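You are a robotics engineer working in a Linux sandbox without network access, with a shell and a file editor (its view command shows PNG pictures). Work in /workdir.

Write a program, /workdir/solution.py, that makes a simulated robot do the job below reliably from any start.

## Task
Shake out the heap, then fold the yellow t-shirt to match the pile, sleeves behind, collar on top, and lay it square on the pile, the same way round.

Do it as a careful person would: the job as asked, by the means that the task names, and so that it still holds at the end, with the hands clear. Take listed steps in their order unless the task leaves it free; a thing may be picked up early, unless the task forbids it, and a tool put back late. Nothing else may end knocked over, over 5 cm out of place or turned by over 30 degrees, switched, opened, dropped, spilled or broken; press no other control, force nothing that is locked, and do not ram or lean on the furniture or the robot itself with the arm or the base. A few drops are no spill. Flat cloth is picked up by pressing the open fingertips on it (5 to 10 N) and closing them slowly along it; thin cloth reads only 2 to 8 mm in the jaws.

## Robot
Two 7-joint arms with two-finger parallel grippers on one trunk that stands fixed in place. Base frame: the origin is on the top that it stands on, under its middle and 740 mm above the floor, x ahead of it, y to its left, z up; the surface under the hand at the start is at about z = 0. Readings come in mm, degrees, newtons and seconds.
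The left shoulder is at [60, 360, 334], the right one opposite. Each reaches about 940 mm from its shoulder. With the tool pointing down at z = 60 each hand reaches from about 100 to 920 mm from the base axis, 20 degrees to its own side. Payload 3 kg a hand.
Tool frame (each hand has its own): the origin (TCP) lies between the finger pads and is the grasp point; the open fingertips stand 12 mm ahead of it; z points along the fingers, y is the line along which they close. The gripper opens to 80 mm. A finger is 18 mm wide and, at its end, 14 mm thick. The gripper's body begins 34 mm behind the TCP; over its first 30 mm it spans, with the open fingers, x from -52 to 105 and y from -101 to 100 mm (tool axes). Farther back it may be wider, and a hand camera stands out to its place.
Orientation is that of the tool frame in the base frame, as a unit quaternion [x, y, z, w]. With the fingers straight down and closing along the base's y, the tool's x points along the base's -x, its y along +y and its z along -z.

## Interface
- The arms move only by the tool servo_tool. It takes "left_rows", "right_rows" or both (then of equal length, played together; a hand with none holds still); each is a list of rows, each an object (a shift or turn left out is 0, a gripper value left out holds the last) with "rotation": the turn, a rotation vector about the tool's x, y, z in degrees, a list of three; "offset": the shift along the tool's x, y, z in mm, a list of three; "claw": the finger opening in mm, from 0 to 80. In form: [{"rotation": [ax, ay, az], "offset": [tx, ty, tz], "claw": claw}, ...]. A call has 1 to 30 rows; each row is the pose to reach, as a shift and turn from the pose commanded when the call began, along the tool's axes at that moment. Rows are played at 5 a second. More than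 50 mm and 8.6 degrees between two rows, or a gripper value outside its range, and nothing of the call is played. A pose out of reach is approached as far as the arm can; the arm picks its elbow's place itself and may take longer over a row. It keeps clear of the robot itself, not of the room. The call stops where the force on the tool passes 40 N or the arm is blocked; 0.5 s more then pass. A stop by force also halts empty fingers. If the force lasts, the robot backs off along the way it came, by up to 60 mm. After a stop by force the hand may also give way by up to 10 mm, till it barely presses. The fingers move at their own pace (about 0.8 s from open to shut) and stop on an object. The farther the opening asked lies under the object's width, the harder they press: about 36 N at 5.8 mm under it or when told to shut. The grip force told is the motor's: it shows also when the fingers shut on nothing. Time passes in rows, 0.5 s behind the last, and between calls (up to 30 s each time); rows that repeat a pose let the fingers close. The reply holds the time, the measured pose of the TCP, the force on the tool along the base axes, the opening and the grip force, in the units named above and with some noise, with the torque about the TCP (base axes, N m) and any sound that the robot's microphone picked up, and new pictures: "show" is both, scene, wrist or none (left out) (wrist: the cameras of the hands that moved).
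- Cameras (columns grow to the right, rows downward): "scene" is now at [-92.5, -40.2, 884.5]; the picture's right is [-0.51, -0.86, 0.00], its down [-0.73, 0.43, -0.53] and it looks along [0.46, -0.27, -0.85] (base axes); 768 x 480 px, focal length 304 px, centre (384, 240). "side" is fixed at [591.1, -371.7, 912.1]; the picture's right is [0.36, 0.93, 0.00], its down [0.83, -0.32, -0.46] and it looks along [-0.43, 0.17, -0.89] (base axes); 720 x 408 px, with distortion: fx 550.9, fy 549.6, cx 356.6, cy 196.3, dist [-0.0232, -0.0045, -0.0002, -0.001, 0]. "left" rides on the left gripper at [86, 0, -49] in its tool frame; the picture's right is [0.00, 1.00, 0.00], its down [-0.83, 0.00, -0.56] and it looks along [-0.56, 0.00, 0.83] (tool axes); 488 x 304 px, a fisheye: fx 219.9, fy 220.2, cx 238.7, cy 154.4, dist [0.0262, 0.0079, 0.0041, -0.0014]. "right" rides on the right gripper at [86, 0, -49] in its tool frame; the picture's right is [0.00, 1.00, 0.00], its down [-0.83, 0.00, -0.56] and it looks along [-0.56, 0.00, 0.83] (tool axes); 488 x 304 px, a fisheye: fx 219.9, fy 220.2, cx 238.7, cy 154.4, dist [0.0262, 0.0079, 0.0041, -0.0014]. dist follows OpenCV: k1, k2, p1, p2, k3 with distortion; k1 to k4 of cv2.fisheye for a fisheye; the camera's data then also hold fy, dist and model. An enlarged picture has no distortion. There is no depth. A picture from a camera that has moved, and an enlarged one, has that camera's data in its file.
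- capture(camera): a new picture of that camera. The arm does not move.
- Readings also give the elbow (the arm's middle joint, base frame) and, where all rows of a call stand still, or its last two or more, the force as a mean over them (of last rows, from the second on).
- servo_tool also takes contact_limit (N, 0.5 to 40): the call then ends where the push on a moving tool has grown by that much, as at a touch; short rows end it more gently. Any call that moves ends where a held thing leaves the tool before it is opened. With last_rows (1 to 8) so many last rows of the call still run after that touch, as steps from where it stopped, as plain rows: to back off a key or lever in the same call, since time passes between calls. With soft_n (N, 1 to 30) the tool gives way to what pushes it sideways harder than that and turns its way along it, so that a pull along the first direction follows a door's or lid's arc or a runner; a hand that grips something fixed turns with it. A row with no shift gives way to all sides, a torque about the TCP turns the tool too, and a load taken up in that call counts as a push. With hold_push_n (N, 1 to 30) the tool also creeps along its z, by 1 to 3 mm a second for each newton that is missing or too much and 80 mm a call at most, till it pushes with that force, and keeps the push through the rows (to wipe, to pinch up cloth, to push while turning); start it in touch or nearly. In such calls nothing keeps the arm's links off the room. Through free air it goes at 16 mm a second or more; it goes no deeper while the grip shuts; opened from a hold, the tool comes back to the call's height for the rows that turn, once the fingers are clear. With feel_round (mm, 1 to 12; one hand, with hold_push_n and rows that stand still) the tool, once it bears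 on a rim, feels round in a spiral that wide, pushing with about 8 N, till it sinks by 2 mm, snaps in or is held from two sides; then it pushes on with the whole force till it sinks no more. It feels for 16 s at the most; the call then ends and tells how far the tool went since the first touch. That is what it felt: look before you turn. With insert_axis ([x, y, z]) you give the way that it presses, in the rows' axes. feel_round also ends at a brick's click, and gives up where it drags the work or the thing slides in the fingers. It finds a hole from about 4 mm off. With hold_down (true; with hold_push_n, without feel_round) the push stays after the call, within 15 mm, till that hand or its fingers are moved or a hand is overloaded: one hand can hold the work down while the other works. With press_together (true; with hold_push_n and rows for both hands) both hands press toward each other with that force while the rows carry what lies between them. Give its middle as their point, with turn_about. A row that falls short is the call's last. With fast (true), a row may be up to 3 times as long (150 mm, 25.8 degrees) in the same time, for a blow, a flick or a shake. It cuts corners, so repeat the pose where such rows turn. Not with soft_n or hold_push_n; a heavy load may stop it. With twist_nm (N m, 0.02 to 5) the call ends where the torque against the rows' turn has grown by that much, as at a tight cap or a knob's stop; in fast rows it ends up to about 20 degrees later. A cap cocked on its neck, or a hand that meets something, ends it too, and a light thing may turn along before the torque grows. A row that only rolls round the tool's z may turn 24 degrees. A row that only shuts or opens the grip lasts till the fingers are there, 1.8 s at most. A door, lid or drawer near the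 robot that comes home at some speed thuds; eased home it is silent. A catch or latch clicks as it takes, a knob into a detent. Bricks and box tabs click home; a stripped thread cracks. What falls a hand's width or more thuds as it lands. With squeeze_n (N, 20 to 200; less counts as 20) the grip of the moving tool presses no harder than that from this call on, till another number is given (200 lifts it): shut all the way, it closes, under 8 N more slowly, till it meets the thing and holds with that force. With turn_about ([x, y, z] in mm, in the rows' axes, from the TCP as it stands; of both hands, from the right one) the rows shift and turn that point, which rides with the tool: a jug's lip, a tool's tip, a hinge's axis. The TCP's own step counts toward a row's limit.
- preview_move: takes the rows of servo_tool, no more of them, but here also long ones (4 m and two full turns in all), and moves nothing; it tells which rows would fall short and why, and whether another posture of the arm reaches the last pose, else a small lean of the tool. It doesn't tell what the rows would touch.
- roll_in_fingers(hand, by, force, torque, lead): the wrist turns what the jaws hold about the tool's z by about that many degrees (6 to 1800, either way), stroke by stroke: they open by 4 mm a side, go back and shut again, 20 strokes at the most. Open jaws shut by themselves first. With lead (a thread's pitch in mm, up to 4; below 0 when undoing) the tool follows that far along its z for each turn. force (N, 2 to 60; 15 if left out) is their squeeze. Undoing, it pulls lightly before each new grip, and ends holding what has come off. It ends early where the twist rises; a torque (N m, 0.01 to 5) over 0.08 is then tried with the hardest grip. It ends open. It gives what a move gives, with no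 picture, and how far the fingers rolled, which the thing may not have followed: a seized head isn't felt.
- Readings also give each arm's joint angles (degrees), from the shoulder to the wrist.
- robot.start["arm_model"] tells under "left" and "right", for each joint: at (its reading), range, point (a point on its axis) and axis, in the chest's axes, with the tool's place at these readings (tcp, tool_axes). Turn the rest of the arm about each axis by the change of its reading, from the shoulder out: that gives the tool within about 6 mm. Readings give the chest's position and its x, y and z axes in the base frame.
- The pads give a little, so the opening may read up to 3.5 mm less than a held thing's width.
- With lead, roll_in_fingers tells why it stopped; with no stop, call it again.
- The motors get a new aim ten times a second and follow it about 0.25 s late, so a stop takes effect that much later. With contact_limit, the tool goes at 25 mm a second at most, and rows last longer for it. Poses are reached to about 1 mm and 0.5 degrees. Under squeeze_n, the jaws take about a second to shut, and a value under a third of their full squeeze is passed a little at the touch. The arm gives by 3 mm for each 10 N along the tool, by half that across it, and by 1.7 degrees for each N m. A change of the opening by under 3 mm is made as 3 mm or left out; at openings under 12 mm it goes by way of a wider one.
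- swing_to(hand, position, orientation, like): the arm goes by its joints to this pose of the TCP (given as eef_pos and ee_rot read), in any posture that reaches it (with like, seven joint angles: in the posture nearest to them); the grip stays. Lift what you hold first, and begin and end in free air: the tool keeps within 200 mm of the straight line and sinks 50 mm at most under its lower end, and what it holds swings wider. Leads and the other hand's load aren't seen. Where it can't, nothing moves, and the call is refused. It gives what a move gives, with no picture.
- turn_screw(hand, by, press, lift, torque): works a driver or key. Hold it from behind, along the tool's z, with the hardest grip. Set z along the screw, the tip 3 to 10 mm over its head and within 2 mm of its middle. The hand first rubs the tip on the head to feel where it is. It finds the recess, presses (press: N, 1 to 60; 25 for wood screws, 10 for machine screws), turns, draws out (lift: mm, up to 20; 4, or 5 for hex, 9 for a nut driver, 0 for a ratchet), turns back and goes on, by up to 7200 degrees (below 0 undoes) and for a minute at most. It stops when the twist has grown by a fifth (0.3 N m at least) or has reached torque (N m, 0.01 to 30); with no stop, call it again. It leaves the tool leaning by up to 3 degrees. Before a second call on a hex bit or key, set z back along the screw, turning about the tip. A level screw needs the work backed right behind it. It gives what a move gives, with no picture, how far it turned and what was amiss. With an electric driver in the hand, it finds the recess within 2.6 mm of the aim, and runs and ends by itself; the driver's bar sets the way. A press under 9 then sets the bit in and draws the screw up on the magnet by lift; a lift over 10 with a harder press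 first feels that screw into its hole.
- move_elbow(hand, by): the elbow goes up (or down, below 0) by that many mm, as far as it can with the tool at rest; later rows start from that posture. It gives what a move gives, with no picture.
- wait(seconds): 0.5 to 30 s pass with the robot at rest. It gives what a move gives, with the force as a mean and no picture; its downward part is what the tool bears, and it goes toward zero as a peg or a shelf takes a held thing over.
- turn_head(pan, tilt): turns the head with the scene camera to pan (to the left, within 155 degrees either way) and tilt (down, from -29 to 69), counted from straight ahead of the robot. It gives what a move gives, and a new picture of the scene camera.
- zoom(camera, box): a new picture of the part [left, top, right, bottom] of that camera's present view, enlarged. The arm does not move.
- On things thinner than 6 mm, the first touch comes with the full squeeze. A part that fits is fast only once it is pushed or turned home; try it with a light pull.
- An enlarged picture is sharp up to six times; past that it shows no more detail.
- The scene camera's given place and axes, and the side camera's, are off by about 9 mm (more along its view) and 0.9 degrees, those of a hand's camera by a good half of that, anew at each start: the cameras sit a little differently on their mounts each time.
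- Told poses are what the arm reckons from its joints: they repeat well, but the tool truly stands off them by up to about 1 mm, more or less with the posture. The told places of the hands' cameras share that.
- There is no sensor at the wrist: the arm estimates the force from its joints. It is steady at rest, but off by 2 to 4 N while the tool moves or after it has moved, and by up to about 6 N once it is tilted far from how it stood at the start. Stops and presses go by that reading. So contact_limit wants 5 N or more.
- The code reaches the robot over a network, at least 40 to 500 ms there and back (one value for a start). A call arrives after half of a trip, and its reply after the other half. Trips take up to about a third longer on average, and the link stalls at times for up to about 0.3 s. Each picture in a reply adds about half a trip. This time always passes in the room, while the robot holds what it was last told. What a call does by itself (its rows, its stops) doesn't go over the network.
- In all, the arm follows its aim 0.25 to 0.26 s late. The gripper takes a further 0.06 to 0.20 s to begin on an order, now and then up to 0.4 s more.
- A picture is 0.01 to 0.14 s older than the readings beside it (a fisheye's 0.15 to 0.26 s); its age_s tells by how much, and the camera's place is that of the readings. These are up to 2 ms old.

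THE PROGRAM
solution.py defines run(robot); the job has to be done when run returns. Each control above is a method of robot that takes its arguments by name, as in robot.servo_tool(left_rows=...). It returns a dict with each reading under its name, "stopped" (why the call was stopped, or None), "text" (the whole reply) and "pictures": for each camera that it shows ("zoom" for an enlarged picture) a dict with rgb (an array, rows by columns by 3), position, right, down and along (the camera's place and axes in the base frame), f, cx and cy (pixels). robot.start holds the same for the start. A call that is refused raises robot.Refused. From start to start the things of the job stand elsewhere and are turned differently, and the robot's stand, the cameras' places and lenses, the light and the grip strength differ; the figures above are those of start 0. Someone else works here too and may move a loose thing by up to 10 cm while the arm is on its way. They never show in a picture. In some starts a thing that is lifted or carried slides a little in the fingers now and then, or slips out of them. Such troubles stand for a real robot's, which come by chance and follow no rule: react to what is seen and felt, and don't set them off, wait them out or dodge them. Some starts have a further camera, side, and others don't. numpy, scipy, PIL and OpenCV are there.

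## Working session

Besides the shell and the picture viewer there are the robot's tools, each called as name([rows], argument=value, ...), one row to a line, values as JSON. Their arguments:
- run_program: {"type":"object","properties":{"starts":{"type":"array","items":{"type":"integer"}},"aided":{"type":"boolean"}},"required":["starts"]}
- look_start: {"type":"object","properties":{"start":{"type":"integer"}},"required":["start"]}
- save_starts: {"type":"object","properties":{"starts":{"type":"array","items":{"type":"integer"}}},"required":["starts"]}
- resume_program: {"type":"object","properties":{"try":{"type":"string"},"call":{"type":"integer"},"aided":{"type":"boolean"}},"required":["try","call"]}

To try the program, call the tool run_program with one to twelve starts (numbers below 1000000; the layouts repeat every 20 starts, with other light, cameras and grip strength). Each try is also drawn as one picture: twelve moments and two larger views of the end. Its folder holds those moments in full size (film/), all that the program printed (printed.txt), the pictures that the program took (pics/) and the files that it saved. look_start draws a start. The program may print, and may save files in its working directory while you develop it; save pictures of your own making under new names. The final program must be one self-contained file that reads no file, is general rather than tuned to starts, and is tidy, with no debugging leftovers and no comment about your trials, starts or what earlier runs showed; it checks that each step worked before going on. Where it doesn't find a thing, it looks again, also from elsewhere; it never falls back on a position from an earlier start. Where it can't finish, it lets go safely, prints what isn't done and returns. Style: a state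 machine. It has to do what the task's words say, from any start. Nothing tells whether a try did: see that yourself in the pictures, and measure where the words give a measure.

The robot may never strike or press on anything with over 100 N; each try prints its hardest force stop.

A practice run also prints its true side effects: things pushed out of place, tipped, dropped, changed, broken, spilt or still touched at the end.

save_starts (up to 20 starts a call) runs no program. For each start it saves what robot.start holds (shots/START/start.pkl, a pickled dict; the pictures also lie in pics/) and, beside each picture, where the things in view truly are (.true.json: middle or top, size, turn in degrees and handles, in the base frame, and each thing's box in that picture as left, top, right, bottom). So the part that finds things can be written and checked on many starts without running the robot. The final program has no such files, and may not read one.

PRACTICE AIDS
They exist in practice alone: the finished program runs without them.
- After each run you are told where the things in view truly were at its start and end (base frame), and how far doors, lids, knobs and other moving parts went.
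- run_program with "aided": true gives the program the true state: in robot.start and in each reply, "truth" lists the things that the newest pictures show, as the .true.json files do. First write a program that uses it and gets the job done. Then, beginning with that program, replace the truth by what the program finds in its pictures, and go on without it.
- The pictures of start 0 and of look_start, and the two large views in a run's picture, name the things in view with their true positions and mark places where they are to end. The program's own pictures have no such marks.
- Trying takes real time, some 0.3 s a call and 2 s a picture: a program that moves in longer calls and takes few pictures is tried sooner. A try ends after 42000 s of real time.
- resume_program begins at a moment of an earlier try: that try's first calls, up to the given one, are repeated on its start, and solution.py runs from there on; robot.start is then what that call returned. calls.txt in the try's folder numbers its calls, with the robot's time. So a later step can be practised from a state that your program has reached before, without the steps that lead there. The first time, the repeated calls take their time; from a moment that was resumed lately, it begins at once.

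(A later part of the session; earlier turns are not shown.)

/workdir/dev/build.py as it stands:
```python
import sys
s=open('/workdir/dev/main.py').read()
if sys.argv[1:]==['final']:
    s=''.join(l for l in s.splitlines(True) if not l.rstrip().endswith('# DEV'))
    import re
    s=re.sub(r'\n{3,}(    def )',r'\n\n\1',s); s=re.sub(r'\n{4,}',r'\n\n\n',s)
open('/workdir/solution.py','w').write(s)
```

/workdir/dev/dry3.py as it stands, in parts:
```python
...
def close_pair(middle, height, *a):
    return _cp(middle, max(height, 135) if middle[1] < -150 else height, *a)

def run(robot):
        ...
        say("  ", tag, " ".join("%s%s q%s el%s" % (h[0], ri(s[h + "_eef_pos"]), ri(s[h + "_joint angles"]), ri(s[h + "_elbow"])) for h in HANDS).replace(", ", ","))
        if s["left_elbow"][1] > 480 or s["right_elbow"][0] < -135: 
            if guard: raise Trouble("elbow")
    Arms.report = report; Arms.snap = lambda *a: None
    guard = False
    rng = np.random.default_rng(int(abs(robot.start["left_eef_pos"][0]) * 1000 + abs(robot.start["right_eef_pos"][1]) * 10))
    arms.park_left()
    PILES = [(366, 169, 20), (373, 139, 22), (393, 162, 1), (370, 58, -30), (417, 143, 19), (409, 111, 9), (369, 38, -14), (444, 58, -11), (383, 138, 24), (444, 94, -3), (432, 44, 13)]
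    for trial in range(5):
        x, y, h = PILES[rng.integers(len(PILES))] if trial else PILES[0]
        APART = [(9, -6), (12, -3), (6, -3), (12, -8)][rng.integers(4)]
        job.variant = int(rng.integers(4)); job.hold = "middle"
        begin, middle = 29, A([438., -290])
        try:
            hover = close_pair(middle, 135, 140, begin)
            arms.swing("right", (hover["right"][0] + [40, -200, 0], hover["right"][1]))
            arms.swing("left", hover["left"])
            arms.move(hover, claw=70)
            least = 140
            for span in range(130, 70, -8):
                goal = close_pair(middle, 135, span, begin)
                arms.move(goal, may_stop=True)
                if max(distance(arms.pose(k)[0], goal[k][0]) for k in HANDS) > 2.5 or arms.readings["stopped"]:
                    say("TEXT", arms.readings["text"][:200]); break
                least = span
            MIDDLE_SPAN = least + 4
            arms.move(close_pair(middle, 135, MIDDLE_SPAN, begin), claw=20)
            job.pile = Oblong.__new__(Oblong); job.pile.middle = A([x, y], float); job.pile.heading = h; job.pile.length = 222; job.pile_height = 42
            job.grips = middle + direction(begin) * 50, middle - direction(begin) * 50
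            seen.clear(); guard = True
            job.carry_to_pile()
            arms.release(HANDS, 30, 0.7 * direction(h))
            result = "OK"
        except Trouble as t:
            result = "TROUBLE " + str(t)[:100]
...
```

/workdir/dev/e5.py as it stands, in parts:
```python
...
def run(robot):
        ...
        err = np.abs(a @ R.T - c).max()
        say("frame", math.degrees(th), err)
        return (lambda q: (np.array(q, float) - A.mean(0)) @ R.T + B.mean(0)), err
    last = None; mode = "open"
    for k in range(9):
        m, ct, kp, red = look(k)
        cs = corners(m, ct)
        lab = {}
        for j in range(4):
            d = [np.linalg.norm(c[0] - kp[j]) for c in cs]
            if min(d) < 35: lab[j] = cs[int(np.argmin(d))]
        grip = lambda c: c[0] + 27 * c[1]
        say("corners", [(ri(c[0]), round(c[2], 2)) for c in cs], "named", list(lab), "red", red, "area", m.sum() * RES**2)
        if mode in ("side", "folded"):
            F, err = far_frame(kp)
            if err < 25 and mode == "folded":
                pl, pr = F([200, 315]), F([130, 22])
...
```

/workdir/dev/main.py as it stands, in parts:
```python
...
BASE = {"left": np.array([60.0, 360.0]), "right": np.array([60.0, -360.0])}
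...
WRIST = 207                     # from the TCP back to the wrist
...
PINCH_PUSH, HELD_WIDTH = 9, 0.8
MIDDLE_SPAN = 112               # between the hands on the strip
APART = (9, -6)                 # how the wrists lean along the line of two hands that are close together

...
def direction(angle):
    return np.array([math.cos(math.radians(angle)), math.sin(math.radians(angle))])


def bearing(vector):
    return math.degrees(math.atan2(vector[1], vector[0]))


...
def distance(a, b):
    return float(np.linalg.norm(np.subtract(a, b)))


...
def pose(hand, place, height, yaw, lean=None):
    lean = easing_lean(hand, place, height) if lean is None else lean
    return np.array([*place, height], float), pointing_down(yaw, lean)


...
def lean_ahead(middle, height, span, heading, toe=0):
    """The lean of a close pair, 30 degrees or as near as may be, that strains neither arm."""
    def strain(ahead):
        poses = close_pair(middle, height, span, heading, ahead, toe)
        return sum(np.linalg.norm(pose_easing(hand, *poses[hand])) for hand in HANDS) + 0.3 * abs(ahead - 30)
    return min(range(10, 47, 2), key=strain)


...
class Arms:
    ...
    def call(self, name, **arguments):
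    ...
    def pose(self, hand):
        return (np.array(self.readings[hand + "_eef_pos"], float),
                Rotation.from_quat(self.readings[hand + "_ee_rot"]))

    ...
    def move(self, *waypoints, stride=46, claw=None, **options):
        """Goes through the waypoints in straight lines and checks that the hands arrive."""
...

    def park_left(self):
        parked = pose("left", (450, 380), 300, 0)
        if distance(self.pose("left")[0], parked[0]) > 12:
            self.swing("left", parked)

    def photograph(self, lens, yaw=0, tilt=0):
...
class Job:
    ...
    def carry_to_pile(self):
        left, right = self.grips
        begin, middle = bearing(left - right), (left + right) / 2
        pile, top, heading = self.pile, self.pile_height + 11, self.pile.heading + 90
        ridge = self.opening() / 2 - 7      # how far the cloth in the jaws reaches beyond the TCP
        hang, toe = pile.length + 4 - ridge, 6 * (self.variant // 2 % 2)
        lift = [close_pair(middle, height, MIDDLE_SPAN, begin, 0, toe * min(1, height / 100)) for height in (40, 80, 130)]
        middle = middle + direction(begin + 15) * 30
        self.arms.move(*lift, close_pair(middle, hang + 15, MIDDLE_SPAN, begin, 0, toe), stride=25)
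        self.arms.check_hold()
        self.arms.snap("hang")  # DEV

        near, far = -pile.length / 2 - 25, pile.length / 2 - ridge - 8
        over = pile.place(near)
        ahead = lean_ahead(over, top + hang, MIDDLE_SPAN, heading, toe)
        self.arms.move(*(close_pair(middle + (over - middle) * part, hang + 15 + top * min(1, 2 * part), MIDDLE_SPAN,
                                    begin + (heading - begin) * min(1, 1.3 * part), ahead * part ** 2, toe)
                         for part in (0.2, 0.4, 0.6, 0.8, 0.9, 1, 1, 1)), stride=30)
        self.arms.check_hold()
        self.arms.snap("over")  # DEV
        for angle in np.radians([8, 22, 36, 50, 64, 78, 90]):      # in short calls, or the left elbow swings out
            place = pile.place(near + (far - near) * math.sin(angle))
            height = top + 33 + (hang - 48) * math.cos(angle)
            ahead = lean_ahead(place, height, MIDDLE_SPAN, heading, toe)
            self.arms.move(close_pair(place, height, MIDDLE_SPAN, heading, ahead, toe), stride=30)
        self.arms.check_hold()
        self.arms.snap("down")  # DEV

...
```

run_program(starts=[0,1,2,3,4,5,6,7,8,9], aided=true)

```text
start 0: the program ran to its end; ended at 187 s after 84 calls; force stops 0; side effects: pressed on wallx- with the arm or base; picture: runs/018_start0/film.png
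truly, at the start (base frame, mm): yellow t-shirt middle [351.0, -322.0, 32.0], its own corners (two of the hem, then the upper outer ends) [[355.0, -401.0, 1.0], [347.0, -329.0, 1.0], [449.0, -273.0, 1.0], [274.0, -377.0, 1.0]], the middle of its top edge [373.0, -238.0, 5.0], 21% lying open; folded teal t-shirt middle [420.0, 117.0, 39.0], turned 103.0 degrees; folded red t-shirt middle [409.0, 105.0, 18.0], turned 100.0 degrees; clothes board middle [416.0, 112.0, 4.0], turned 102.0 degrees
truly, at the end (base frame, mm): yellow t-shirt middle [351.0, -322.0, 32.0], its own corners (two of the hem, then the upper outer ends) [[355.0, -401.0, 1.0], [347.0, -329.0, 1.0], [449.0, -273.0, 1.0], [274.0, -377.0, 1.0]], the middle of its top edge [373.0, -238.0, 5.0], 21% lying open; folded teal t-shirt middle [420.0, 117.0, 39.0], turned 103.0 degrees; folded red t-shirt middle [409.0, 105.0, 18.0], turned 100.0 degrees; clothes board middle [416.0, 112.0, 4.0], turned 102.0 degrees

start 1: the program ran to its end; ended at 160 s after 85 calls; force stops 1, the hardest at 62 N; side effects: pressed on wallx- with the arm or base; picture: runs/018_start1/film.png
truly, at the start (base frame, mm): yellow t-shirt middle [373.0, -325.0, 35.0], its own corners (two of the hem, then the upper outer ends) [[417.0, -332.0, 1.0], [367.0, -352.0, 2.0], [257.0, -334.0, 1.0], [413.0, -267.0, 1.0]], the middle of its top edge [343.0, -324.0, 56.0], 18% lying open; folded teal t-shirt middle [393.0, 162.0, 39.0], turned 91.0 degrees; folded red t-shirt middle [383.0, 158.0, 18.0], turned 88.0 degrees; clothes board middle [388.0, 158.0, 4.0], turned 90.0 degrees
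truly, at the end (base frame, mm): yellow t-shirt middle [373.0, -325.0, 35.0], its own corners (two of the hem, then the upper outer ends) [[417.0, -332.0, 1.0], [367.0, -352.0, 2.0], [257.0, -334.0, 1.0], [413.0, -267.0, 1.0]], the middle of its top edge [344.0, -324.0, 56.0], 18% lying open; folded teal t-shirt middle [393.0, 162.0, 39.0], turned 91.0 degrees; folded red t-shirt middle [383.0, 158.0, 18.0], turned 88.0 degrees; clothes board middle [388.0, 158.0, 4.0], turned 90.0 degrees

start 2: the program ran to its end; ended at 161 s after 85 calls; force stops 1, the hardest at 61 N; side effects: pressed on wallx- with the arm or base; picture: runs/018_start2/film.png
truly, at the start (base frame, mm): yellow t-shirt middle [351.0, -322.0, 32.0], its own corners (two of the hem, then the upper outer ends) [[355.0, -401.0, 1.0], [347.0, -329.0, 1.0], [449.0, -273.0, 1.0], [274.0, -377.0, 1.0]], the middle of its top edge [373.0, -238.0, 5.0], 21% lying open; folded teal t-shirt middle [369.0, 38.0, 39.0], turned 76.0 degrees; folded red t-shirt middle [359.0, 38.0, 18.0], turned 73.0 degrees; clothes board middle [363.0, 35.0, 4.0], turned 75.0 degrees
truly, at the end (base frame, mm): yellow t-shirt middle [351.0, -322.0, 32.0], its own corners (two of the hem, then the upper outer ends) [[355.0, -401.0, 1.0], [347.0, -329.0, 1.0], [449.0, -273.0, 1.0], [274.0, -377.0, 1.0]], the middle of its top edge [373.0, -238.0, 5.0], 21% lying open; folded teal t-shirt middle [369.0, 38.0, 39.0], turned 76.0 degrees

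start 3: the program ran to its end; ended at 66 s after 34 calls; force stops 0; side effects: pressed on wallx- with the arm or base; picture: runs/018_start3/film.png
truly, at the start (base frame, mm): yellow t-shirt middle [369.0, -328.0, 32.0], its own corners (two of the hem, then the upper outer ends) [[365.0, -249.0, 1.0], [373.0, -321.0, 1.0], [271.0, -377.0, 1.0], [446.0, -273.0, 1.0]], the middle of its top edge [347.0, -412.0, 5.0], 20% lying open; folded teal t-shirt middle [422.0, 75.0, 39.0], turned 68.0 degrees; folded red t-shirt middle [413.0, 71.0, 18.0], turned 65.0 degrees; clothes board middle [415.0, 73.0, 4.0], turned 66.0 degrees
truly, at the end (base frame, mm): yellow t-shirt middle [369.0, -328.0, 32.0], its own corners (two of the hem, then the upper outer ends) [[365.0, -249.0, 1.0], [373.0, -321.0, 1.0], [271.0, -377.0, 1.0], [446.0, -273.0, 1.0]], the middle of its top edge [347.0, -412.0, 5.0], 20% lying open; folded teal t-shirt middle [422.0, 75.0, 39.0], turned 68.0 degrees; folded red t-shirt middle [413.0, 71.0, 18.0], turned 65.0 degrees; clothes board middle [415.0, 73.0, 4.0], turned 66.0 degrees

start 4: the program ran to its end; ended at 170 s after 88 calls; force stops 1, the hardest at 57 N; side effects: pressed on wallx- with the arm or base; picture: runs/018_start4/film.png
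truly, at the start (base frame, mm): yellow t-shirt middle [373.0, -325.0, 35.0], its own corners (two of the hem, then the upper outer ends) [[417.0, -332.0, 1.0], [367.0, -352.0, 2.0], [257.0, -334.0, 1.0], [413.0, -267.0, 1.0]], the middle of its top edge [343.0, -324.0, 56.0], 18% lying open; folded teal t-shirt middle [409.0, 111.0, 39.0], turned 99.0 degrees; folded red t-shirt middle [397.0, 100.0, 18.0], turned 96.0 degrees; clothes board middle [404.0, 106.0, 4.0], turned 97.0 degrees
truly, at the end (base frame, mm): yellow t-shirt middle [373.0, -325.0, 35.0], its own corners (two of the hem, then the upper outer ends) [[417.0, -332.0, 1.0], [367.0, -352.0, 2.0], [257.0, -334.0, 1.0], [413.0, -267.0, 1.0]], the middle of its top edge [344.0, -324.0, 56.0], 18% lying open; folded teal t-shirt middle [409.0, 111.0, 39.0], turned 99.0 degrees; folded red t-shirt middle [397.0, 100.0, 18.0], turned 96.0 degrees; clothes board middle [404.0, 106.0, 4.0], turned 97.0 degrees

start 5: the program ran to its end; ended at 165 s after 84 calls; force stops 1, the hardest at 60 N; side effects: pressed on wallx- with the arm or base; picture: runs/018_start5/film.png
truly, at the start (base frame, mm): yellow t-shirt middle [351.0, -322.0, 32.0], its own corners (two of the hem, then the upper outer ends) [[355.0, -401.0, 1.0], [347.0, -329.0, 1.0], [449.0, -273.0, 1.0], [274.0, -377.0, 1.0]], the middle of its top edge [373.0, -238.0, 5.0], 21% lying open; folded teal t-shirt middle [373.0, 139.0, 39.0], turned 112.0 degrees; folded red t-shirt middle [365.0, 131.0, 18.0], turned 109.0 degrees; clothes board middle [370.0, 133.0, 4.0], turned 111.0 degrees
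truly, at the end (base frame, mm): yellow t-shirt middle [351.0, -322.0, 32.0], its own corners (two of the hem, then the upper outer ends) [[355.0, -401.0, 1.0], [347.0, -329.0, 1.0], [449.0, -273.0, 1.0], [274.0, -377.0, 1.0]], the middle of its top edge [373.0, -238.0, 5.0], 21% lying open; folded teal t-shirt middle [373.0, 139.0, 39.0], turned 112.0 degrees; folded red t-shirt middle [365.0, 131.0, 18.0], turned 109.0 degrees; clothes board middle [370.0, 133.0, 4.0], turned 111.0 degrees

start 6: the program ran to its end; ended at 61 s after 33 calls; force stops 1, the hardest at 56 N; side effects: pressed on wallx- with the arm or base; picture: runs/018_start6/film.png
truly, at the start (base frame, mm): yellow t-shirt middle [347.0, -325.0, 35.0], its own corners (two of the hem, then the upper outer ends) [[303.0, -318.0, 1.0], [353.0, -298.0, 2.0], [463.0, -316.0, 1.0], [307.0, -383.0, 1.0]], the middle of its top edge [377.0, -326.0, 56.0], 18% lying open; folded teal t-shirt middle [417.0, 143.0, 39.0], turned 109.0 degrees; folded red t-shirt middle [409.0, 133.0, 18.0], turned 107.0 degrees; clothes board middle [414.0, 137.0, 4.0], turned 108.0 degrees
truly, at the end (base frame, mm): yellow t-shirt middle [347.0, -325.0, 35.0], its own corners (two of the hem, then the upper outer ends) [[303.0, -318.0, 1.0], [353.0, -298.0, 2.0], [463.0, -316.0, 1.0], [307.0, -383.0, 1.0]], the middle of its top edge [377.0, -326.0, 56.0], 18% lying open; folded teal t-shirt middle [417.0, 143.0, 39.0], turned 109.0 degrees; folded red t-shirt middle [409.0, 133.0, 18.0], turned 107.0 degrees; clothes board middle [414.0, 137.0, 4.0], turned 108.0 degrees

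start 7: the program ran to its end; ended at 168 s after 86 calls; force stops 0; side effects: pressed on wallx- with the arm or base; picture: runs/018_start7/film.png
truly, at the start (base frame, mm): yellow t-shirt middle [347.0, -325.0, 35.0], its own corners (two of the hem, then the upper outer ends) [[303.0, -318.0, 1.0], [353.0, -298.0, 2.0], [463.0, -316.0, 1.0], [307.0, -383.0, 1.0]], the middle of its top edge [377.0, -326.0, 56.0], 18% lying open; folded teal t-shirt middle [383.0, 138.0, 39.0], turned 114.0 degrees; folded red t-shirt middle [376.0, 131.0, 18.0], turned 111.0 degrees; clothes board middle [381.0, 132.0, 4.0], turned 112.0 degrees
truly, at the end (base frame, mm): yellow t-shirt middle [347.0, -325.0, 35.0], its own corners (two of the hem, then the upper outer ends) [[303.0, -318.0, 1.0], [353.0, -298.0, 2.0], [463.0, -316.0, 1.0], [307.0, -383.0, 1.0]], the middle of its top edge [377.0, -326.0, 56.0], 18% lying open; folded teal t-shirt middle [383.0, 138.0, 39.0], turned 114.0 degrees; folded red t-shirt middle [376.0, 131.0, 18.0], turned 111.0 degrees; clothes board middle [381.0, 132.0, 4.0], turned 112.0 degrees

start 8: the program ran to its end; ended at 173 s after 84 calls; force stops 2, the hardest at 61 N; side effects: pressed on wallx- with the arm or base; picture: runs/018_start8/film.png
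truly, at the start (base frame, mm): yellow t-shirt middle [369.0, -328.0, 32.0], its own corners (two of the hem, then the upper outer ends) [[365.0, -249.0, 1.0], [373.0, -321.0, 1.0], [271.0, -377.0, 1.0], [446.0, -273.0, 1.0]], the middle of its top edge [347.0, -412.0, 5.0], 20% lying open; folded teal t-shirt middle [444.0, 94.0, 39.0], turned 87.0 degrees; folded red t-shirt middle [434.0, 94.0, 18.0], turned 84.0 degrees; clothes board middle [438.0, 89.0, 4.0], turned 86.0 degrees
truly, at the end (base frame, mm): yellow t-shirt middle [369.0, -328.0, 32.0], its own corners (two of the hem, then the upper outer ends) [[365.0, -249.0, 1.0], [373.0, -321.0, 1.0], [271.0, -377.0, 1.0], [446.0, -273.0, 1.0]], the middle of its top edge [347.0, -412.0, 5.0], 20% lying open; folded teal t-shirt middle [444.0, 94.0, 39.0], turned 87.0 degrees; folded red t-shirt middle [434.0, 94.0, 18.0], turned 84.0 degrees; clothes board middle [438.0, 89.0, 4.0], turned 86.0 degrees

start 9: the program ran to its end; ended at 175 s after 86 calls; force stops 1, the hardest at 76 N; side effects: pressed on wallx- with the arm or base; picture: runs/018_start9/film.png
truly, at the start (base frame, mm): yellow t-shirt middle [347.0, -325.0, 35.0], its own corners (two of the hem, then the upper outer ends) [[303.0, -318.0, 1.0], [353.0, -298.0, 2.0], [463.0, -316.0, 1.0], [307.0, -383.0, 1.0]], the middle of its top edge [377.0, -326.0, 56.0], 18% lying open; folded teal t-shirt middle [370.0, 58.0, 39.0], turned 60.0 degrees; folded red t-shirt middle [361.0, 55.0, 18.0], turned 57.0 degrees; clothes board middle [363.0, 57.0, 4.0], turned 59.0 degrees
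truly, at the end (base frame, mm): yellow t-shirt middle [347.0, -325.0, 35.0], its own corners (two of the hem, then the upper outer ends) [[303.0, -318.0, 1.0], [353.0, -298.0, 2.0], [463.0, -316.0, 1.0], [307.0, -383.0, 1.0]], the middle of its top edge [377.0, -326.0, 56.0], 18% lying open; folded teal t-shirt middle [370.0, 58.0, 39.0], turned 60.0 degrees; folded red t-shirt middle [361.0, 55.0, 18.0], turned 57.0 degrees
```

```bash
cd /workdir; grep -hE "^(RESULT|RESET|ELBOW)" runs/018_*/log.txt | cut -c1-170; grep -h TEXT runs/018_*/log.txt | cut -c1-200 | sort | uniq -c | sort -rn | head -5; head -24 runs/018_start0/log.txt | cut -c1-200
```

```text
RESULT (366, 169, 20) (9, -6) toe 6 least 90 elbows [529, 332, -6] 2 TROUBLE elbow
ELBOW after [302, 524, 480]
RESULT (370, 58, -30) (6, -3) toe 0 least 98 elbows [536, 252, 6] 2 TROUBLE elbow
ELBOW after [180, 480, 613]
RESULT (370, 58, -30) (6, -3) toe 0 least 98 elbows [530, 280, 6] 2 TROUBLE elbow
ELBOW after [214, 495, 588]
RESULT (370, 58, -30) (12, -3) toe 6 least 90 elbows [520, 203, -9] 2 TROUBLE elbow
ELBOW after [89, 405, 656]
RESULT (432, 44, 13) (12, -8) toe 6 least 90 elbows [532, 320, -13] 2 TROUBLE elbow
ELBOW after [286, 520, 508]
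RESULT (366, 169, 20) (12, -8) toe 6 least 90 elbows [530, 312, -13] 2 TROUBLE elbow
ELBOW after [274, 514, 526]
RESULT (393, 162, 1) (12, -8) toe 0 least 82 elbows [534, 329, 2] 2 TROUBLE elbow
ELBOW after [298, 522, 487]
RESULT (444, 94, -3) (6, -3) toe 6 least 98 elbows [544, 313, -3] 2 TROUBLE elbow
ELBOW after [275, 528, 514]
RESULT (444, 94, -3) (12, -8) toe 0 least 90 elbows [545, 316, -9] 2 TROUBLE elbow
ELBOW after [315, 545, 420]
RESULT (369, 38, -14) (6, -3) toe 0 least 98 elbows [541, 321, -1] 2 TROUBLE elbow
ELBOW after [321, 541, 411]
RESULT (366, 169, 20) (12, -8) toe 0 least 90 elbows [532, 319, -4] 2 TROUBLE elbow
ELBOW after [280, 520, 514]
RESULT (444, 94, -3) (9, -6) toe 0 least 90 elbows [547, 314, 2] 2 TROUBLE elbow
ELBOW after [314, 546, 419]
RESULT (393, 162, 1) (12, -8) toe 6 least 90 elbows [533, 317, -11] 2 TROUBLE elbow
ELBOW after [280, 517, 517]
RESULT (432, 44, 13) (6, -3) toe 0 least 98 elbows [526, 245, 8] 2 TROUBLE elbow
ELBOW after [168, 470, 622]
RESULT (366, 169, 20) (12, -8) toe 6 least 90 elbows [542, 307, -13] 2 TROUBLE elbow
ELBOW after [307, 542, 447]
RESULT (366, 169, 20) (12, -3) toe 0 least 90 elbows [534, 233, 13] 2 TROUBLE elbow
ELBOW after [146, 473, 628]
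RESULT (417, 143, 19) (9, -6) toe 6 least 90 elbows [546, 310, -8] 2 TROUBLE elbow
ELBOW after [310, 544, 437]
RESET stopped (left hand): the arm was blocked (forearm on something outside); the commanded pose is now t
RESULT (366, 169, 20) (12, -8) toe 0 least 82 elbows [530, 304, 1] 2 TROUBLE elbow
ELBOW after [261, 511, 543]
RESULT (444, 94, -3) (12, -3) toe 6 least 90 elbows [528, 218, -3] 2 TROUBLE elbow
ELBOW after [130, 440, 643]
RESULT (383, 138, 24) (12, -8) toe 0 least 82 elbows [525, 282, 9] 2 TROUBLE elbow
ELBOW after [219, 486, 590]
RESULT (444, 94, -3) (9, -6) toe 0 least 90 elbows [527, 333, -1] 2 TROUBLE elbow
ELBOW after [301, 521, 484]
RESULT (393, 162, 1) (9, -6) toe 0 least 90 elbows [542, 301, 2] 2 TROUBLE elbow
ELBOW after [259, 522, 536]
RESULT (366, 169, 20) (9, -6) toe 0 least 90 elbows [542, 300, 7] 2 TROUBLE elbow
ELBOW after [300, 542, 461]
RESULT (366, 169, 20) (6, -3) toe 0 least 98 elbows [535, 246, 11] 2 TROUBLE elbow
ELBOW after [242, 533, 542]
RESULT (417, 143, 19) (9, -6) toe 0 least 90 elbows [545, 315, 6] 2 TROUBLE elbow
ELBOW after [315, 545, 420]
RESULT (432, 44, 13) (9, -6) toe 0 least 90 elbows [543, 319, 2] 2 TROUBLE elbow
ELBOW after [318, 544, 413]
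RESULT (444, 94, -3) (6, -3) toe 6 least 98 elbows [546, 315, -3] 2 TROUBLE elbow
ELBOW after [315, 546, 418]
RESULT (366, 169, 20) (6, -3) toe 6 least 98 elbows [533, 323, -6] 2 TROUBLE elbow
ELBOW after [287, 525, 500]
RESULT (373, 139, 22) (9, -6) toe 0 least 90 elbows [544, 300, 3] 2 TROUBLE elbow
ELBOW after [301, 542, 459]
RESET stopped (left hand): the arm was blocked (forearm on something outside); the commanded pose is now t
RESULT (366, 169, 20) (12, -3) toe 0 least 90 elbows [514, 202, 8] 2 TROUBLE elbow
ELBOW after [90, 424, 653]
RESULT (409, 111, 9) (6, -3) toe 0 least 98 elbows [542, 322, 3] 2 TROUBLE elbow
ELBOW after [322, 542, 405]
RESULT (432, 44, 13) (12, -8) toe 0 least 90 elbows [541, 318, -8] 2 TROUBLE elbow
ELBOW after [283, 532, 499]
RESULT (393, 162, 1) (12, -8) toe 6 least 82 elbows [544, 306, -4] 2 TROUBLE elbow
ELBOW after [306, 543, 446]
RESULT (444, 58, -11) (9, -6) toe 0 least 90 elbows [540, 285, 8] 2 TROUBLE elbow
ELBOW after [285, 539, 490]
RESULT (366, 169, 20) (9, -6) toe 0 least 90 elbows [531, 329, 1] 2 TROUBLE elbow
ELBOW after [295, 525, 490]
RESULT (409, 111, 9) (12, -8) toe 0 least 90 elbows [529, 320, -4] 2 TROUBLE elbow
ELBOW after [283, 517, 514]
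RESULT (417, 143, 19) (12, -3) toe 0 least 90 elbows [529, 206, 9] 2 TROUBLE elbow
ELBOW after [101, 415, 653]
RESULT (417, 143, 19) (6, -3) toe 6 least 98 elbows [520, 284, -5] 2 TROUBLE elbow
ELBOW after [220, 478, 593]
RESULT (432, 44, 13) (6, -3) toe 6 least 98 elbows [528, 258, -5] 2 TROUBLE elbow
ELBOW after [270, 535, 512]
RESULT (366, 169, 20) (12, -8) toe 6 least 90 elbows [531, 315, -13] 2 TROUBLE elbow
ELBOW after [277, 516, 522]
RESULT (444, 58, -11) (9, -6) toe 6 least 90 elbows [537, 312, -7] 2 TROUBLE elbow
ELBOW after [275, 523, 518]
RESULT (409, 111, 9) (12, -8) toe 0 least 82 elbows [545, 314, 8] 2 TROUBLE elbow
ELBOW after [288, 519, 505]
RESULT (373, 139, 22) (12, -3) toe 0 least 90 elbows [519, 217, 10] 2 TROUBLE elbow
ELBOW after [102, 425, 651]
RESULT (383, 138, 24) (6, -3) toe 0 least 98 elbows [541, 324, 4] 2 TROUBLE elbow
ELBOW after [298, 539, 468]
      1 TEXT time_s: 93.0
      1 TEXT time_s: 87.9
      1 TEXT time_s: 87.5
      1 TEXT time_s: 87.3
      1 TEXT time_s: 84.3
   swing_to l[450,380,300] q[-32,-29,28,149,16,58,-15] el[5,281,646] r[376,-456,289] q[-22,-37,5,160,3,57,-20] el[-55,-307,635]
   swing_to l[450,380,300] q[-32,-29,28,149,16,58,-15] el[6,281,646] r[417,-524,134] q[-47,-4,23,160,17,21,-69] el[121,-378,654]
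   swing_to l[499,-256,135] q[50,52,3,68,7,61,-102] el[247,126,464] r[417,-524,135] q[-47,-4,23,159,17,21,-68] el[121,-378,654]
   servo_tool l[500,-256,135] q[34,56,29,68,-17,62,-91] el[288,158,451] r[377,-324,136] q[-24,-18,40,172,39,21,-50] el[45,-296,654]
   servo_tool l[494,-259,135] q[31,57,34,68,-22,63,-88] el[295,163,447] r[382,-321,134] q[-24,-17,40,171,39,20,-50] el[54,-299,655]
   servo_tool l[492,-261,134] q[27,61,43,67,-31,66,-85] el[308,172,434] r[384,-320,135] q[-25,-17,41,171,38,20,-49] el[54,-298,655]
   servo_tool l[488,-262,136] q[20,68,58,67,-46,69,-79] el[326,188,412] r[389,-318,135] q[-25,-16,41,170,37,20,-48] el[59,-299,655]
   servo_tool l[484,-264,135] q[17,76,71,66,-60,77,-75] el[337,194,382] r[392,-316,134] q[-26,-15,42,170,36,19,-47] el[64,-300,655]
   servo_tool l[481,-267,134] q[16,99,102,65,-95,94,-71] el[341,197,304] r[394,-314,135] q[-26,-15,42,169,36,20,-47] el[65,-300,655]
   servo_tool l[478,-268,135] q[16,99,102,66,-94,94,-71] el[342,197,304] r[399,-312,135] q[-21,-13,36,169,30,18,-43] el[71,-313,657]
   servo_tool l[478,-267,135] q[16,99,102,65,-94,95,-71] el[341,196,304] r[400,-311,135] q[-16,-12,30,169,28,17,-42] el[75,-321,658]
TEXT time_s: 21.2
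left_eef_pos: [478.2, -266.9, 134.9]
left_ee_rot: [0.965, 0.25, -0.083, 0.018]
left_ft_force: [6.9, 3.7, 2.4]
left_torque: [-0.28, 0.18, 0.02]
left_grip_width: 70.0
left_grasp_force: 0.0

   servo_tool l[478,-269,135] q[16,98,102,66,-94,94,-71] el[341,197,305] r[398,-313,135] q[-17,-13,31,169,27,18,-40] el[72,-319,658]
   servo_tool l[498,-248,212] q[12,82,90,63,-69,90,-75] el[348,212,376] r[419,-291,212] q[-11,-26,26,166,30,30,-41] el[-6,-310,650]
   servo_tool l[327,-1,258] q[-46,81,102,140,-61,74,3] el[332,529,399] r[330,-82,261] q[15,-20,23,148,30,62,-71] el[19,-338,657]
RESULT (366, 169, 20) (9, -6) toe 6 least 90 elbows [529, 332, -6] 2 TROUBLE elbow
   move_elbow l[328,-2,258] q[-50,65,101,142,-50,61,-4] el[302,524,480] r[330,-82,261] q[15,-20,23,148,30,62,-71] el[19,-338,657]
```

```bash
cd /workdir; python3 - <<'EOF'
import re,glob,collections,numpy as np
D=collections.defaultdict(list)
for f in sorted(glob.glob('runs/018_*/log.txt')):
    cur=[]
    for l in open(f):
        m=re.match(r'   (\w+) l(\[.*?\]) q(\[.*?\]) el(\[.*?\]) r(\[.*?\]) q(\[.*?\]) el(\[.*?\])',l)
        if m: cur.append((m[1],*[eval(x) for x in m.groups()[1:]]))
        if l.startswith('RESULT'):
            ap=re.search(r'\) (\(.*?\)) toe',l)[1]
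            i=max(k for k,c in enumerate(cur) if c[0]=='swing_to')
            D[ap].append([(round(np.linalg.norm(np.subtract(c[1],c[4]))),c[2][2],c[5][2]) for c in cur[i+1:i+6]]); cur=[]
for ap in D:
    print(ap); [print('   ',r) for r in D[ap][:6]]
EOF
sed -n 25,40p runs/018_start0/log.txt | cut -c1-200; grep -h -B1 -A1 "el\[-1[4-9][0-9]" runs/018_start9/log.txt | cut -c1-200 | head
```

```text
(9, -6)
    [(141, 29, 40), (128, 34, 40), (123, 43, 41), (114, 58, 41), (106, 71, 42)]
    [(141, 3, 28), (129, 17, 27), (123, 26, 28), (114, 38, 29), (106, 46, 30)]
    [(141, 9, 29), (131, 18, 28), (122, 26, 29), (115, 38, 30), (106, 50, 30)]
    [(140, 4, 28), (131, 9, 29), (122, 24, 29), (115, 36, 29), (107, 50, 30)]
    [(141, 3, 28), (129, 15, 28), (122, 23, 29), (114, 36, 30), (106, 50, 30)]
    [(142, 29, 41), (129, 37, 42), (122, 49, 42), (115, 60, 43), (106, 78, 43)]
(6, -3)
    [(142, 2, 22), (130, 17, 22), (122, 30, 22), (113, 42, 23), (106, 47, 24)]
    [(141, 2, 22), (130, 15, 22), (122, 28, 22), (113, 40, 23), (107, 52, 23)]
    [(141, 2, 22), (131, 16, 22), (122, 28, 22), (114, 41, 22), (107, 50, 24)]
    [(141, 2, 22), (129, 18, 22), (122, 27, 23), (115, 38, 23), (105, 52, 23)]
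    [(140, 2, 22), (131, 17, 22), (123, 29, 22), (113, 42, 23), (106, 50, 23)]
    [(141, 2, 20), (129, 23, 20), (122, 28, 20), (114, 41, 21), (107, 55, 21)]
(12, -3)
    [(140, 6, 21), (129, 6, 20), (122, 6, 21), (114, 6, 22), (106, 26, 22)]
    [(139, 6, 20), (129, 6, 20), (124, 6, 21), (115, 6, 21), (106, 21, 22)]
    [(141, 6, 22), (129, 6, 22), (122, 6, 23), (114, 6, 23), (106, 18, 24)]
    [(140, 6, 20), (129, 6, 20), (122, 6, 20), (114, 6, 21), (106, 20, 21)]
    [(141, 6, 22), (131, 6, 23), (121, 6, 22), (114, 6, 23), (105, 25, 24)]
    [(141, 6, 22), (129, 6, 23), (123, 6, 23), (115, 6, 23), (105, 20, 24)]
(12, -8)
    [(138, 19, 41), (129, 19, 41), (123, 31, 41), (113, 44, 42), (107, 51, 42)]
    [(140, 20, 40), (129, 25, 41), (124, 38, 41), (113, 46, 42), (105, 54, 42)]
    [(139, 19, 41), (129, 19, 41), (122, 34, 41), (115, 46, 42), (105, 58, 42)]
    [(141, 19, 41), (129, 25, 41), (123, 32, 41), (115, 44, 42), (106, 56, 42)]
    [(142, 14, 40), (129, 14, 41), (122, 28, 41), (115, 42, 42), (105, 53, 43)]
    [(141, 19, 41), (129, 25, 40), (123, 34, 42), (114, 46, 42), (107, 51, 42)]
ELBOW after [302, 524, 480]
   servo_tool l[327,-3,258] q[-50,65,101,141,-50,62,-4] el[303,521,481] r[420,-200,301] q[6,-17,11,140,19,72,-82] el[44,-346,660]
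   swing_to l[327,-3,258] q[-50,65,101,141,-50,62,-4] el[303,521,480] r[420,-450,300] q[-38,-32,24,152,15,58,-26] el[0,-270,642]
   swing_to l[450,380,310] q[-22,-28,18,149,10,58,-11] el[-2,307,650] r[420,-450,300] q[-38,-32,24,152,15,58,-26] el[0,-270,642]
   swing_to l[450,380,310] q[-22,-28,18,149,10,58,-11] el[-2,307,650] r[417,-524,135] q[-31,-3,6,159,7,23,-60] el[119,-385,654]
   swing_to l[499,-256,135] q[52,52,2,69,5,61,-100] el[242,123,466] r[417,-524,135] q[-31,-3,6,159,7,23,-60] el[119,-385,654]
   servo_tool l[500,-256,134] q[52,52,2,69,5,61,-100] el[242,123,465] r[375,-324,134] q[-11,-16,22,172,19,21,-36] el[54,-327,659]
   servo_tool l[495,-258,136] q[43,53,17,69,-8,61,-94] el[264,140,463] r[382,-322,135] q[-11,-15,22,171,19,20,-36] el[58,-328,659]
   servo_tool l[491,-260,135] q[34,55,30,70,-21,61,-88] el[285,157,457] r[385,-320,134] q[-11,-14,22,171,19,21,-35] el[63,-328,659]
   servo_tool l[488,-262,136] q[28,60,42,68,-33,66,-83] el[303,168,439] r[389,-317,136] q[-12,-14,23,170,17,21,-34] el[65,-328,659]
   servo_tool l[484,-266,135] q[26,62,47,68,-38,66,-80] el[309,172,432] r[391,-316,135] q[-12,-13,24,170,17,21,-33] el[68,-328,659]
   servo_tool l[481,-266,135] q[18,73,66,67,-58,74,-74] el[332,189,395] r[395,-314,134] q[-12,-12,23,169,17,21,-34] el[74,-329,659]
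   servo_tool l[481,-266,135] q[18,73,66,67,-58,74,-74] el[332,191,396] r[397,-312,134] q[-3,-12,13,169,12,20,-30] el[77,-342,660]
TEXT time_s: 56.3
left_eef_pos: [481.0, -265.9, 135.2]
left_ee_rot: [0.967, 0.251, -0.05, 0.016]
```

```bash
cd /workdir; ls -l --time-style=full-iso runs/018_start0/log.txt runs/018_start0/film.png | cut -c30-; python3 - <<'EOF'
s=open('dev/main.py').read()
def rep(a,b,n=1):
    global s
    assert s.count(a)==n,(s.count(a),a)
    s=s.replace(a,b)
rep('APART = (9, -6) ','APART = (13, -2)')
rep('MIDDLE_SPAN = 112','MIDDLE_SPAN = 116')
rep('''    def park_left(self):
''','''    def raise_left_elbow(self):
        """Brings an elbow that has swung out back over its arm, away from the wall."""
        shoulder, (position, rotation) = np.array([*BASE["left"], 334]), self.pose("left")
        outward = bearing((position - rotation.apply([0, 0, WRIST]) - shoulder)[:2])
        for _ in range(3):
            if (self.readings["left_elbow"] - shoulder)[:2] @ direction(outward + 90) > 85:
                self.call("move_elbow", hand="left", by=100)

    def park_left(self):
''')
rep('''        if distance(self.pose("left")[0], parked[0]) > 12:
''','''        if distance(self.pose("left")[0], parked[0]) > 12:
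            self.raise_left_elbow()
''')
rep('''        self.arms.move(*(close_pair(middle + (over - middle) * part, hang + 15 + top * min(1, 2 * part), MIDDLE_SPAN,
                                    begin + (heading - begin) * min(1, 1.3 * part), ahead * part ** 2, toe)
                         for part in (0.2, 0.4, 0.6, 0.8, 0.9, 1, 1, 1)), stride=30)
''','''        for parts in ((0.2, 0.4, 0.55), (0.7, 0.85, 1, 1, 1)):
            self.arms.raise_left_elbow()
            self.arms.move(*(close_pair(middle + (over - middle) * part, hang + 15 + top * min(1, 2 * part), MIDDLE_SPAN,
                                        begin + (heading - begin) * min(1, 1.3 * part), ahead * part ** 2, toe)
                             for part in parts), stride=30)
''')
rep('''            ahead = lean_ahead(place, height, MIDDLE_SPAN, heading, toe)
''','''            ahead = lean_ahead(place, height, MIDDLE_SPAN, heading, toe)
            self.arms.raise_left_elbow()
''')
open('dev/main.py','w').write(s)
d=open('dev/dry3.py').read()
i=d.index('            least = 140'); j=d.index('            arms.move(close_pair(middle, 135, MIDDLE_SPAN, begin), claw=20)')
d=d[:i]+'            least = MIDDLE_SPAN\n'+d[j:]
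d=d.replace("        APART = [(9, -6), (12, -3), (6, -3), (12, -8)][rng.integers(4)]\n","").replace("close_pair(middle, 135, 140, begin)","close_pair(middle, 135, MIDDLE_SPAN, begin)").replace("range(5)","range(4)")
open('dev/dry3.py','w').write(d)
EOF
python3 dev/t_move.py 2>&1 | cut -c1-160 | tail -32;  python3 dev/build.py; cat dev/dry3.py >> solution.py
```

```text
508 1970-01-01 00:00:00.000000000 +0000 runs/018_start0/film.png
537 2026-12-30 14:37:36.657098179 +0000 runs/018_start0/log.txt
lay_on_pile ((487, -261), (389, -315))
   IK? right [ 387. -316.   33.] [ 0.03  0.02 -1.  ] [ 10.   7.   0. 168.  10.   4. -29.]
   IK? right [ 387. -316.   40.] [ 0.03  0.02 -1.  ] [  4.  16.   0. 166. -14.  -3. -12.]
   ELBOW left [194. 168. 318.] [-111.  425.  605.]
   ELBOW left [194. 168. 318.] [-111.  425.  605.]
   ELBOW left [194. 168. 318.] [-111.  425.  605.]
   sim 33 s
(444, 58) -11
lay_on_pile ((487, -261), (389, -315))
   IK? right [ 387. -316.   33.] [ 0.03  0.02 -1.  ] [ 10.   7.   0. 168.  10.   4. -29.]
   IK? right [ 387. -316.   40.] [ 0.03  0.02 -1.  ] [  4.  16.   0. 166. -14.  -3. -12.]
   sim 33 s
(369, 38) -14
lay_on_pile ((487, -261), (389, -315))
   IK? right [ 387. -316.   33.] [ 0.03  0.02 -1.  ] [ 10.   7.   0. 168.  10.   4. -29.]
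   IK? right [ 387. -316.   40.] [ 0.03  0.02 -1.  ] [  4.  16.   0. 166. -14.  -3. -12.]
   sim 33 s
(393, 162) 1
lay_on_pile ((487, -261), (389, -315))
   IK? right [ 387. -316.   33.] [ 0.03  0.02 -1.  ] [ 10.   7.   0. 168.  10.   4. -29.]
   IK? right [ 387. -316.   40.] [ 0.03  0.02 -1.  ] [  4.  16.   0. 166. -14.  -3. -12.]
   sim 33 s
(444, 169) 24
lay_on_pile ((487, -261), (389, -315))
   IK? right [ 387. -316.   33.] [ 0.03  0.02 -1.  ] [ 10.   7.   0. 168.  10.   4. -29.]
   IK? right [ 387. -316.   40.] [ 0.03  0.02 -1.  ] [  4.  16.   0. 166. -14.  -3. -12.]
   sim 33 s
(366, 169) -30
lay_on_pile ((487, -261), (389, -315))
   IK? right [ 387. -316.   33.] [ 0.03  0.02 -1.  ] [ 10.   7.   0. 168.  10.   4. -29.]
   IK? right [ 387. -316.   40.] [ 0.03  0.02 -1.  ] [  4.  16.   0. 166. -14.  -3. -12.]
   sim 34 s
```

run_program(starts=[0,1,2,3,4,5,6,7], aided=true)

```text
start 0: the program ran to its end; ended at 192 s after 98 calls; force stops 0; side effects: none; picture: runs/019_start0/film.png
truly, at the start (base frame, mm): yellow t-shirt middle [351.0, -322.0, 32.0], its own corners (two of the hem, then the upper outer ends) [[355.0, -401.0, 1.0], [347.0, -329.0, 1.0], [449.0, -273.0, 1.0], [274.0, -377.0, 1.0]], the middle of its top edge [373.0, -238.0, 5.0], 21% lying open; folded teal t-shirt middle [420.0, 117.0, 39.0], turned 103.0 degrees; folded red t-shirt middle [409.0, 105.0, 18.0], turned 100.0 degrees; clothes board middle [416.0, 112.0, 4.0], turned 102.0 degrees
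truly, at the end (base frame, mm): yellow t-shirt middle [351.0, -322.0, 32.0], its own corners (two of the hem, then the upper outer ends) [[355.0, -401.0, 1.0], [347.0, -329.0, 1.0], [449.0, -273.0, 1.0], [274.0, -377.0, 1.0]], the middle of its top edge [373.0, -238.0, 5.0], 21% lying open; folded teal t-shirt middle [420.0, 117.0, 39.0], turned 103.0 degrees; folded red t-shirt middle [409.0, 105.0, 18.0], turned 100.0 degrees; clothes board middle [416.0, 112.0, 4.0], turned 102.0 degrees

start 1: the program ran to its end; ended at 77 s after 45 calls; force stops 0; side effects: none; picture: runs/019_start1/film.png
truly, at the start (base frame, mm): yellow t-shirt middle [373.0, -325.0, 35.0], its own corners (two of the hem, then the upper outer ends) [[417.0, -332.0, 1.0], [367.0, -352.0, 2.0], [257.0, -334.0, 1.0], [413.0, -267.0, 1.0]], the middle of its top edge [343.0, -324.0, 56.0], 18% lying open; folded teal t-shirt middle [393.0, 162.0, 39.0], turned 91.0 degrees; folded red t-shirt middle [383.0, 158.0, 18.0], turned 88.0 degrees; clothes board middle [388.0, 158.0, 4.0], turned 90.0 degrees
truly, at the end (base frame, mm): yellow t-shirt middle [373.0, -325.0, 35.0], its own corners (two of the hem, then the upper outer ends) [[417.0, -332.0, 1.0], [367.0, -352.0, 2.0], [257.0, -334.0, 1.0], [413.0, -267.0, 1.0]], the middle of its top edge [344.0, -324.0, 56.0], 18% lying open; folded teal t-shirt middle [393.0, 162.0, 39.0], turned 91.0 degrees; folded red t-shirt middle [383.0, 158.0, 18.0], turned 88.0 degrees; clothes board middle [388.0, 158.0, 4.0], turned 90.0 degrees

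start 2: the program ran to its end; ended at 149 s after 81 calls; force stops 0; side effects: none; picture: runs/019_start2/film.png
truly, at the start (base frame, mm): yellow t-shirt middle [351.0, -322.0, 32.0], its own corners (two of the hem, then the upper outer ends) [[355.0, -401.0, 1.0], [347.0, -329.0, 1.0], [449.0, -273.0, 1.0], [274.0, -377.0, 1.0]], the middle of its top edge [373.0, -238.0, 5.0], 21% lying open; folded teal t-shirt middle [369.0, 38.0, 39.0], turned 76.0 degrees; folded red t-shirt middle [359.0, 38.0, 18.0], turned 73.0 degrees; clothes board middle [363.0, 35.0, 4.0], turned 75.0 degrees
truly, at the end (base frame, mm): yellow t-shirt middle [351.0, -322.0, 32.0], its own corners (two of the hem, then the upper outer ends) [[355.0, -401.0, 1.0], [347.0, -329.0, 1.0], [449.0, -273.0, 1.0], [274.0, -377.0, 1.0]], the middle of its top edge [373.0, -238.0, 5.0], 21% lying open; folded teal t-shirt middle [369.0, 38.0, 39.0], turned 76.0 degrees

start 3: the program ran to its end; ended at 149 s after 75 calls; force stops 0; side effects: none; picture: runs/019_start3/film.png
truly, at the start (base frame, mm): yellow t-shirt middle [369.0, -328.0, 32.0], its own corners (two of the hem, then the upper outer ends) [[365.0, -249.0, 1.0], [373.0, -321.0, 1.0], [271.0, -377.0, 1.0], [446.0, -273.0, 1.0]], the middle of its top edge [347.0, -412.0, 5.0], 20% lying open; folded teal t-shirt middle [422.0, 75.0, 39.0], turned 68.0 degrees; folded red t-shirt middle [413.0, 71.0, 18.0], turned 65.0 degrees; clothes board middle [415.0, 73.0, 4.0], turned 66.0 degrees
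truly, at the end (base frame, mm): yellow t-shirt middle [369.0, -328.0, 32.0], its own corners (two of the hem, then the upper outer ends) [[365.0, -249.0, 1.0], [373.0, -321.0, 1.0], [271.0, -377.0, 1.0], [446.0, -273.0, 1.0]], the middle of its top edge [347.0, -412.0, 5.0], 20% lying open; folded teal t-shirt middle [422.0, 75.0, 39.0], turned 68.0 degrees; folded red t-shirt middle [413.0, 71.0, 18.0], turned 65.0 degrees; clothes board middle [415.0, 73.0, 4.0], turned 66.0 degrees

start 4: the program ran to its end; ended at 150 s after 75 calls; force stops 0; side effects: none; picture: runs/019_start4/film.png
truly, at the start (base frame, mm): yellow t-shirt middle [373.0, -325.0, 35.0], its own corners (two of the hem, then the upper outer ends) [[417.0, -332.0, 1.0], [367.0, -352.0, 2.0], [257.0, -334.0, 1.0], [413.0, -267.0, 1.0]], the middle of its top edge [343.0, -324.0, 56.0], 18% lying open; folded teal t-shirt middle [409.0, 111.0, 39.0], turned 99.0 degrees; folded red t-shirt middle [397.0, 100.0, 18.0], turned 96.0 degrees; clothes board middle [404.0, 106.0, 4.0], turned 97.0 degrees
truly, at the end (base frame, mm): yellow t-shirt middle [373.0, -325.0, 35.0], its own corners (two of the hem, then the upper outer ends) [[417.0, -332.0, 1.0], [367.0, -352.0, 2.0], [257.0, -334.0, 1.0], [413.0, -267.0, 1.0]], the middle of its top edge [344.0, -324.0, 56.0], 18% lying open; folded teal t-shirt middle [409.0, 111.0, 39.0], turned 99.0 degrees; folded red t-shirt middle [397.0, 100.0, 18.0], turned 96.0 degrees; clothes board middle [404.0, 106.0, 4.0], turned 97.0 degrees

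start 5: the program ran to its end; ended at 132 s after 70 calls; force stops 0; side effects: none; picture: runs/019_start5/film.png
truly, at the start (base frame, mm): yellow t-shirt middle [351.0, -322.0, 32.0], its own corners (two of the hem, then the upper outer ends) [[355.0, -401.0, 1.0], [347.0, -329.0, 1.0], [449.0, -273.0, 1.0], [274.0, -377.0, 1.0]], the middle of its top edge [373.0, -238.0, 5.0], 21% lying open; folded teal t-shirt middle [373.0, 139.0, 39.0], turned 112.0 degrees; folded red t-shirt middle [365.0, 131.0, 18.0], turned 109.0 degrees; clothes board middle [370.0, 133.0, 4.0], turned 111.0 degrees
truly, at the end (base frame, mm): yellow t-shirt middle [351.0, -322.0, 32.0], its own corners (two of the hem, then the upper outer ends) [[355.0, -401.0, 1.0], [347.0, -329.0, 1.0], [449.0, -273.0, 1.0], [274.0, -377.0, 1.0]], the middle of its top edge [373.0, -238.0, 5.0], 21% lying open; folded teal t-shirt middle [373.0, 139.0, 39.0], turned 112.0 degrees; folded red t-shirt middle [365.0, 131.0, 18.0], turned 109.0 degrees; clothes board middle [370.0, 133.0, 4.0], turned 111.0 degrees

start 6: the program ran to its end; ended at 81 s after 45 calls; force stops 0; side effects: none; picture: runs/019_start6/film.png
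truly, at the start (base frame, mm): yellow t-shirt middle [347.0, -325.0, 35.0], its own corners (two of the hem, then the upper outer ends) [[303.0, -318.0, 1.0], [353.0, -298.0, 2.0], [463.0, -316.0, 1.0], [307.0, -383.0, 1.0]], the middle of its top edge [377.0, -326.0, 56.0], 18% lying open; folded teal t-shirt middle [417.0, 143.0, 39.0], turned 109.0 degrees; folded red t-shirt middle [409.0, 133.0, 18.0], turned 107.0 degrees; clothes board middle [414.0, 137.0, 4.0], turned 108.0 degrees
truly, at the end (base frame, mm): yellow t-shirt middle [347.0, -325.0, 35.0], its own corners (two of the hem, then the upper outer ends) [[303.0, -318.0, 1.0], [353.0, -298.0, 2.0], [463.0, -316.0, 1.0], [307.0, -383.0, 1.0]], the middle of its top edge [377.0, -326.0, 56.0], 18% lying open; folded teal t-shirt middle [417.0, 143.0, 39.0], turned 109.0 degrees; folded red t-shirt middle [409.0, 133.0, 18.0], turned 107.0 degrees; clothes board middle [414.0, 137.0, 4.0], turned 108.0 degrees

start 7: the program ran to its end; ended at 123 s after 71 calls; force stops 0; side effects: none; picture: runs/019_start7/film.png
truly, at the start (base frame, mm): yellow t-shirt middle [347.0, -325.0, 35.0], its own corners (two of the hem, then the upper outer ends) [[303.0, -318.0, 1.0], [353.0, -298.0, 2.0], [463.0, -316.0, 1.0], [307.0, -383.0, 1.0]], the middle of its top edge [377.0, -326.0, 56.0], 18% lying open; folded teal t-shirt middle [383.0, 138.0, 39.0], turned 114.0 degrees; folded red t-shirt middle [376.0, 131.0, 18.0], turned 111.0 degrees; clothes board middle [381.0, 132.0, 4.0], turned 112.0 degrees
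truly, at the end (base frame, mm): yellow t-shirt middle [347.0, -325.0, 35.0], its own corners (two of the hem, then the upper outer ends) [[303.0, -318.0, 1.0], [353.0, -298.0, 2.0], [463.0, -316.0, 1.0], [307.0, -383.0, 1.0]], the middle of its top edge [377.0, -326.0, 56.0], 18% lying open; folded teal t-shirt middle [383.0, 138.0, 39.0], turned 114.0 degrees; folded red t-shirt middle [376.0, 131.0, 18.0], turned 111.0 degrees; clothes board middle [381.0, 132.0, 4.0], turned 112.0 degrees
```

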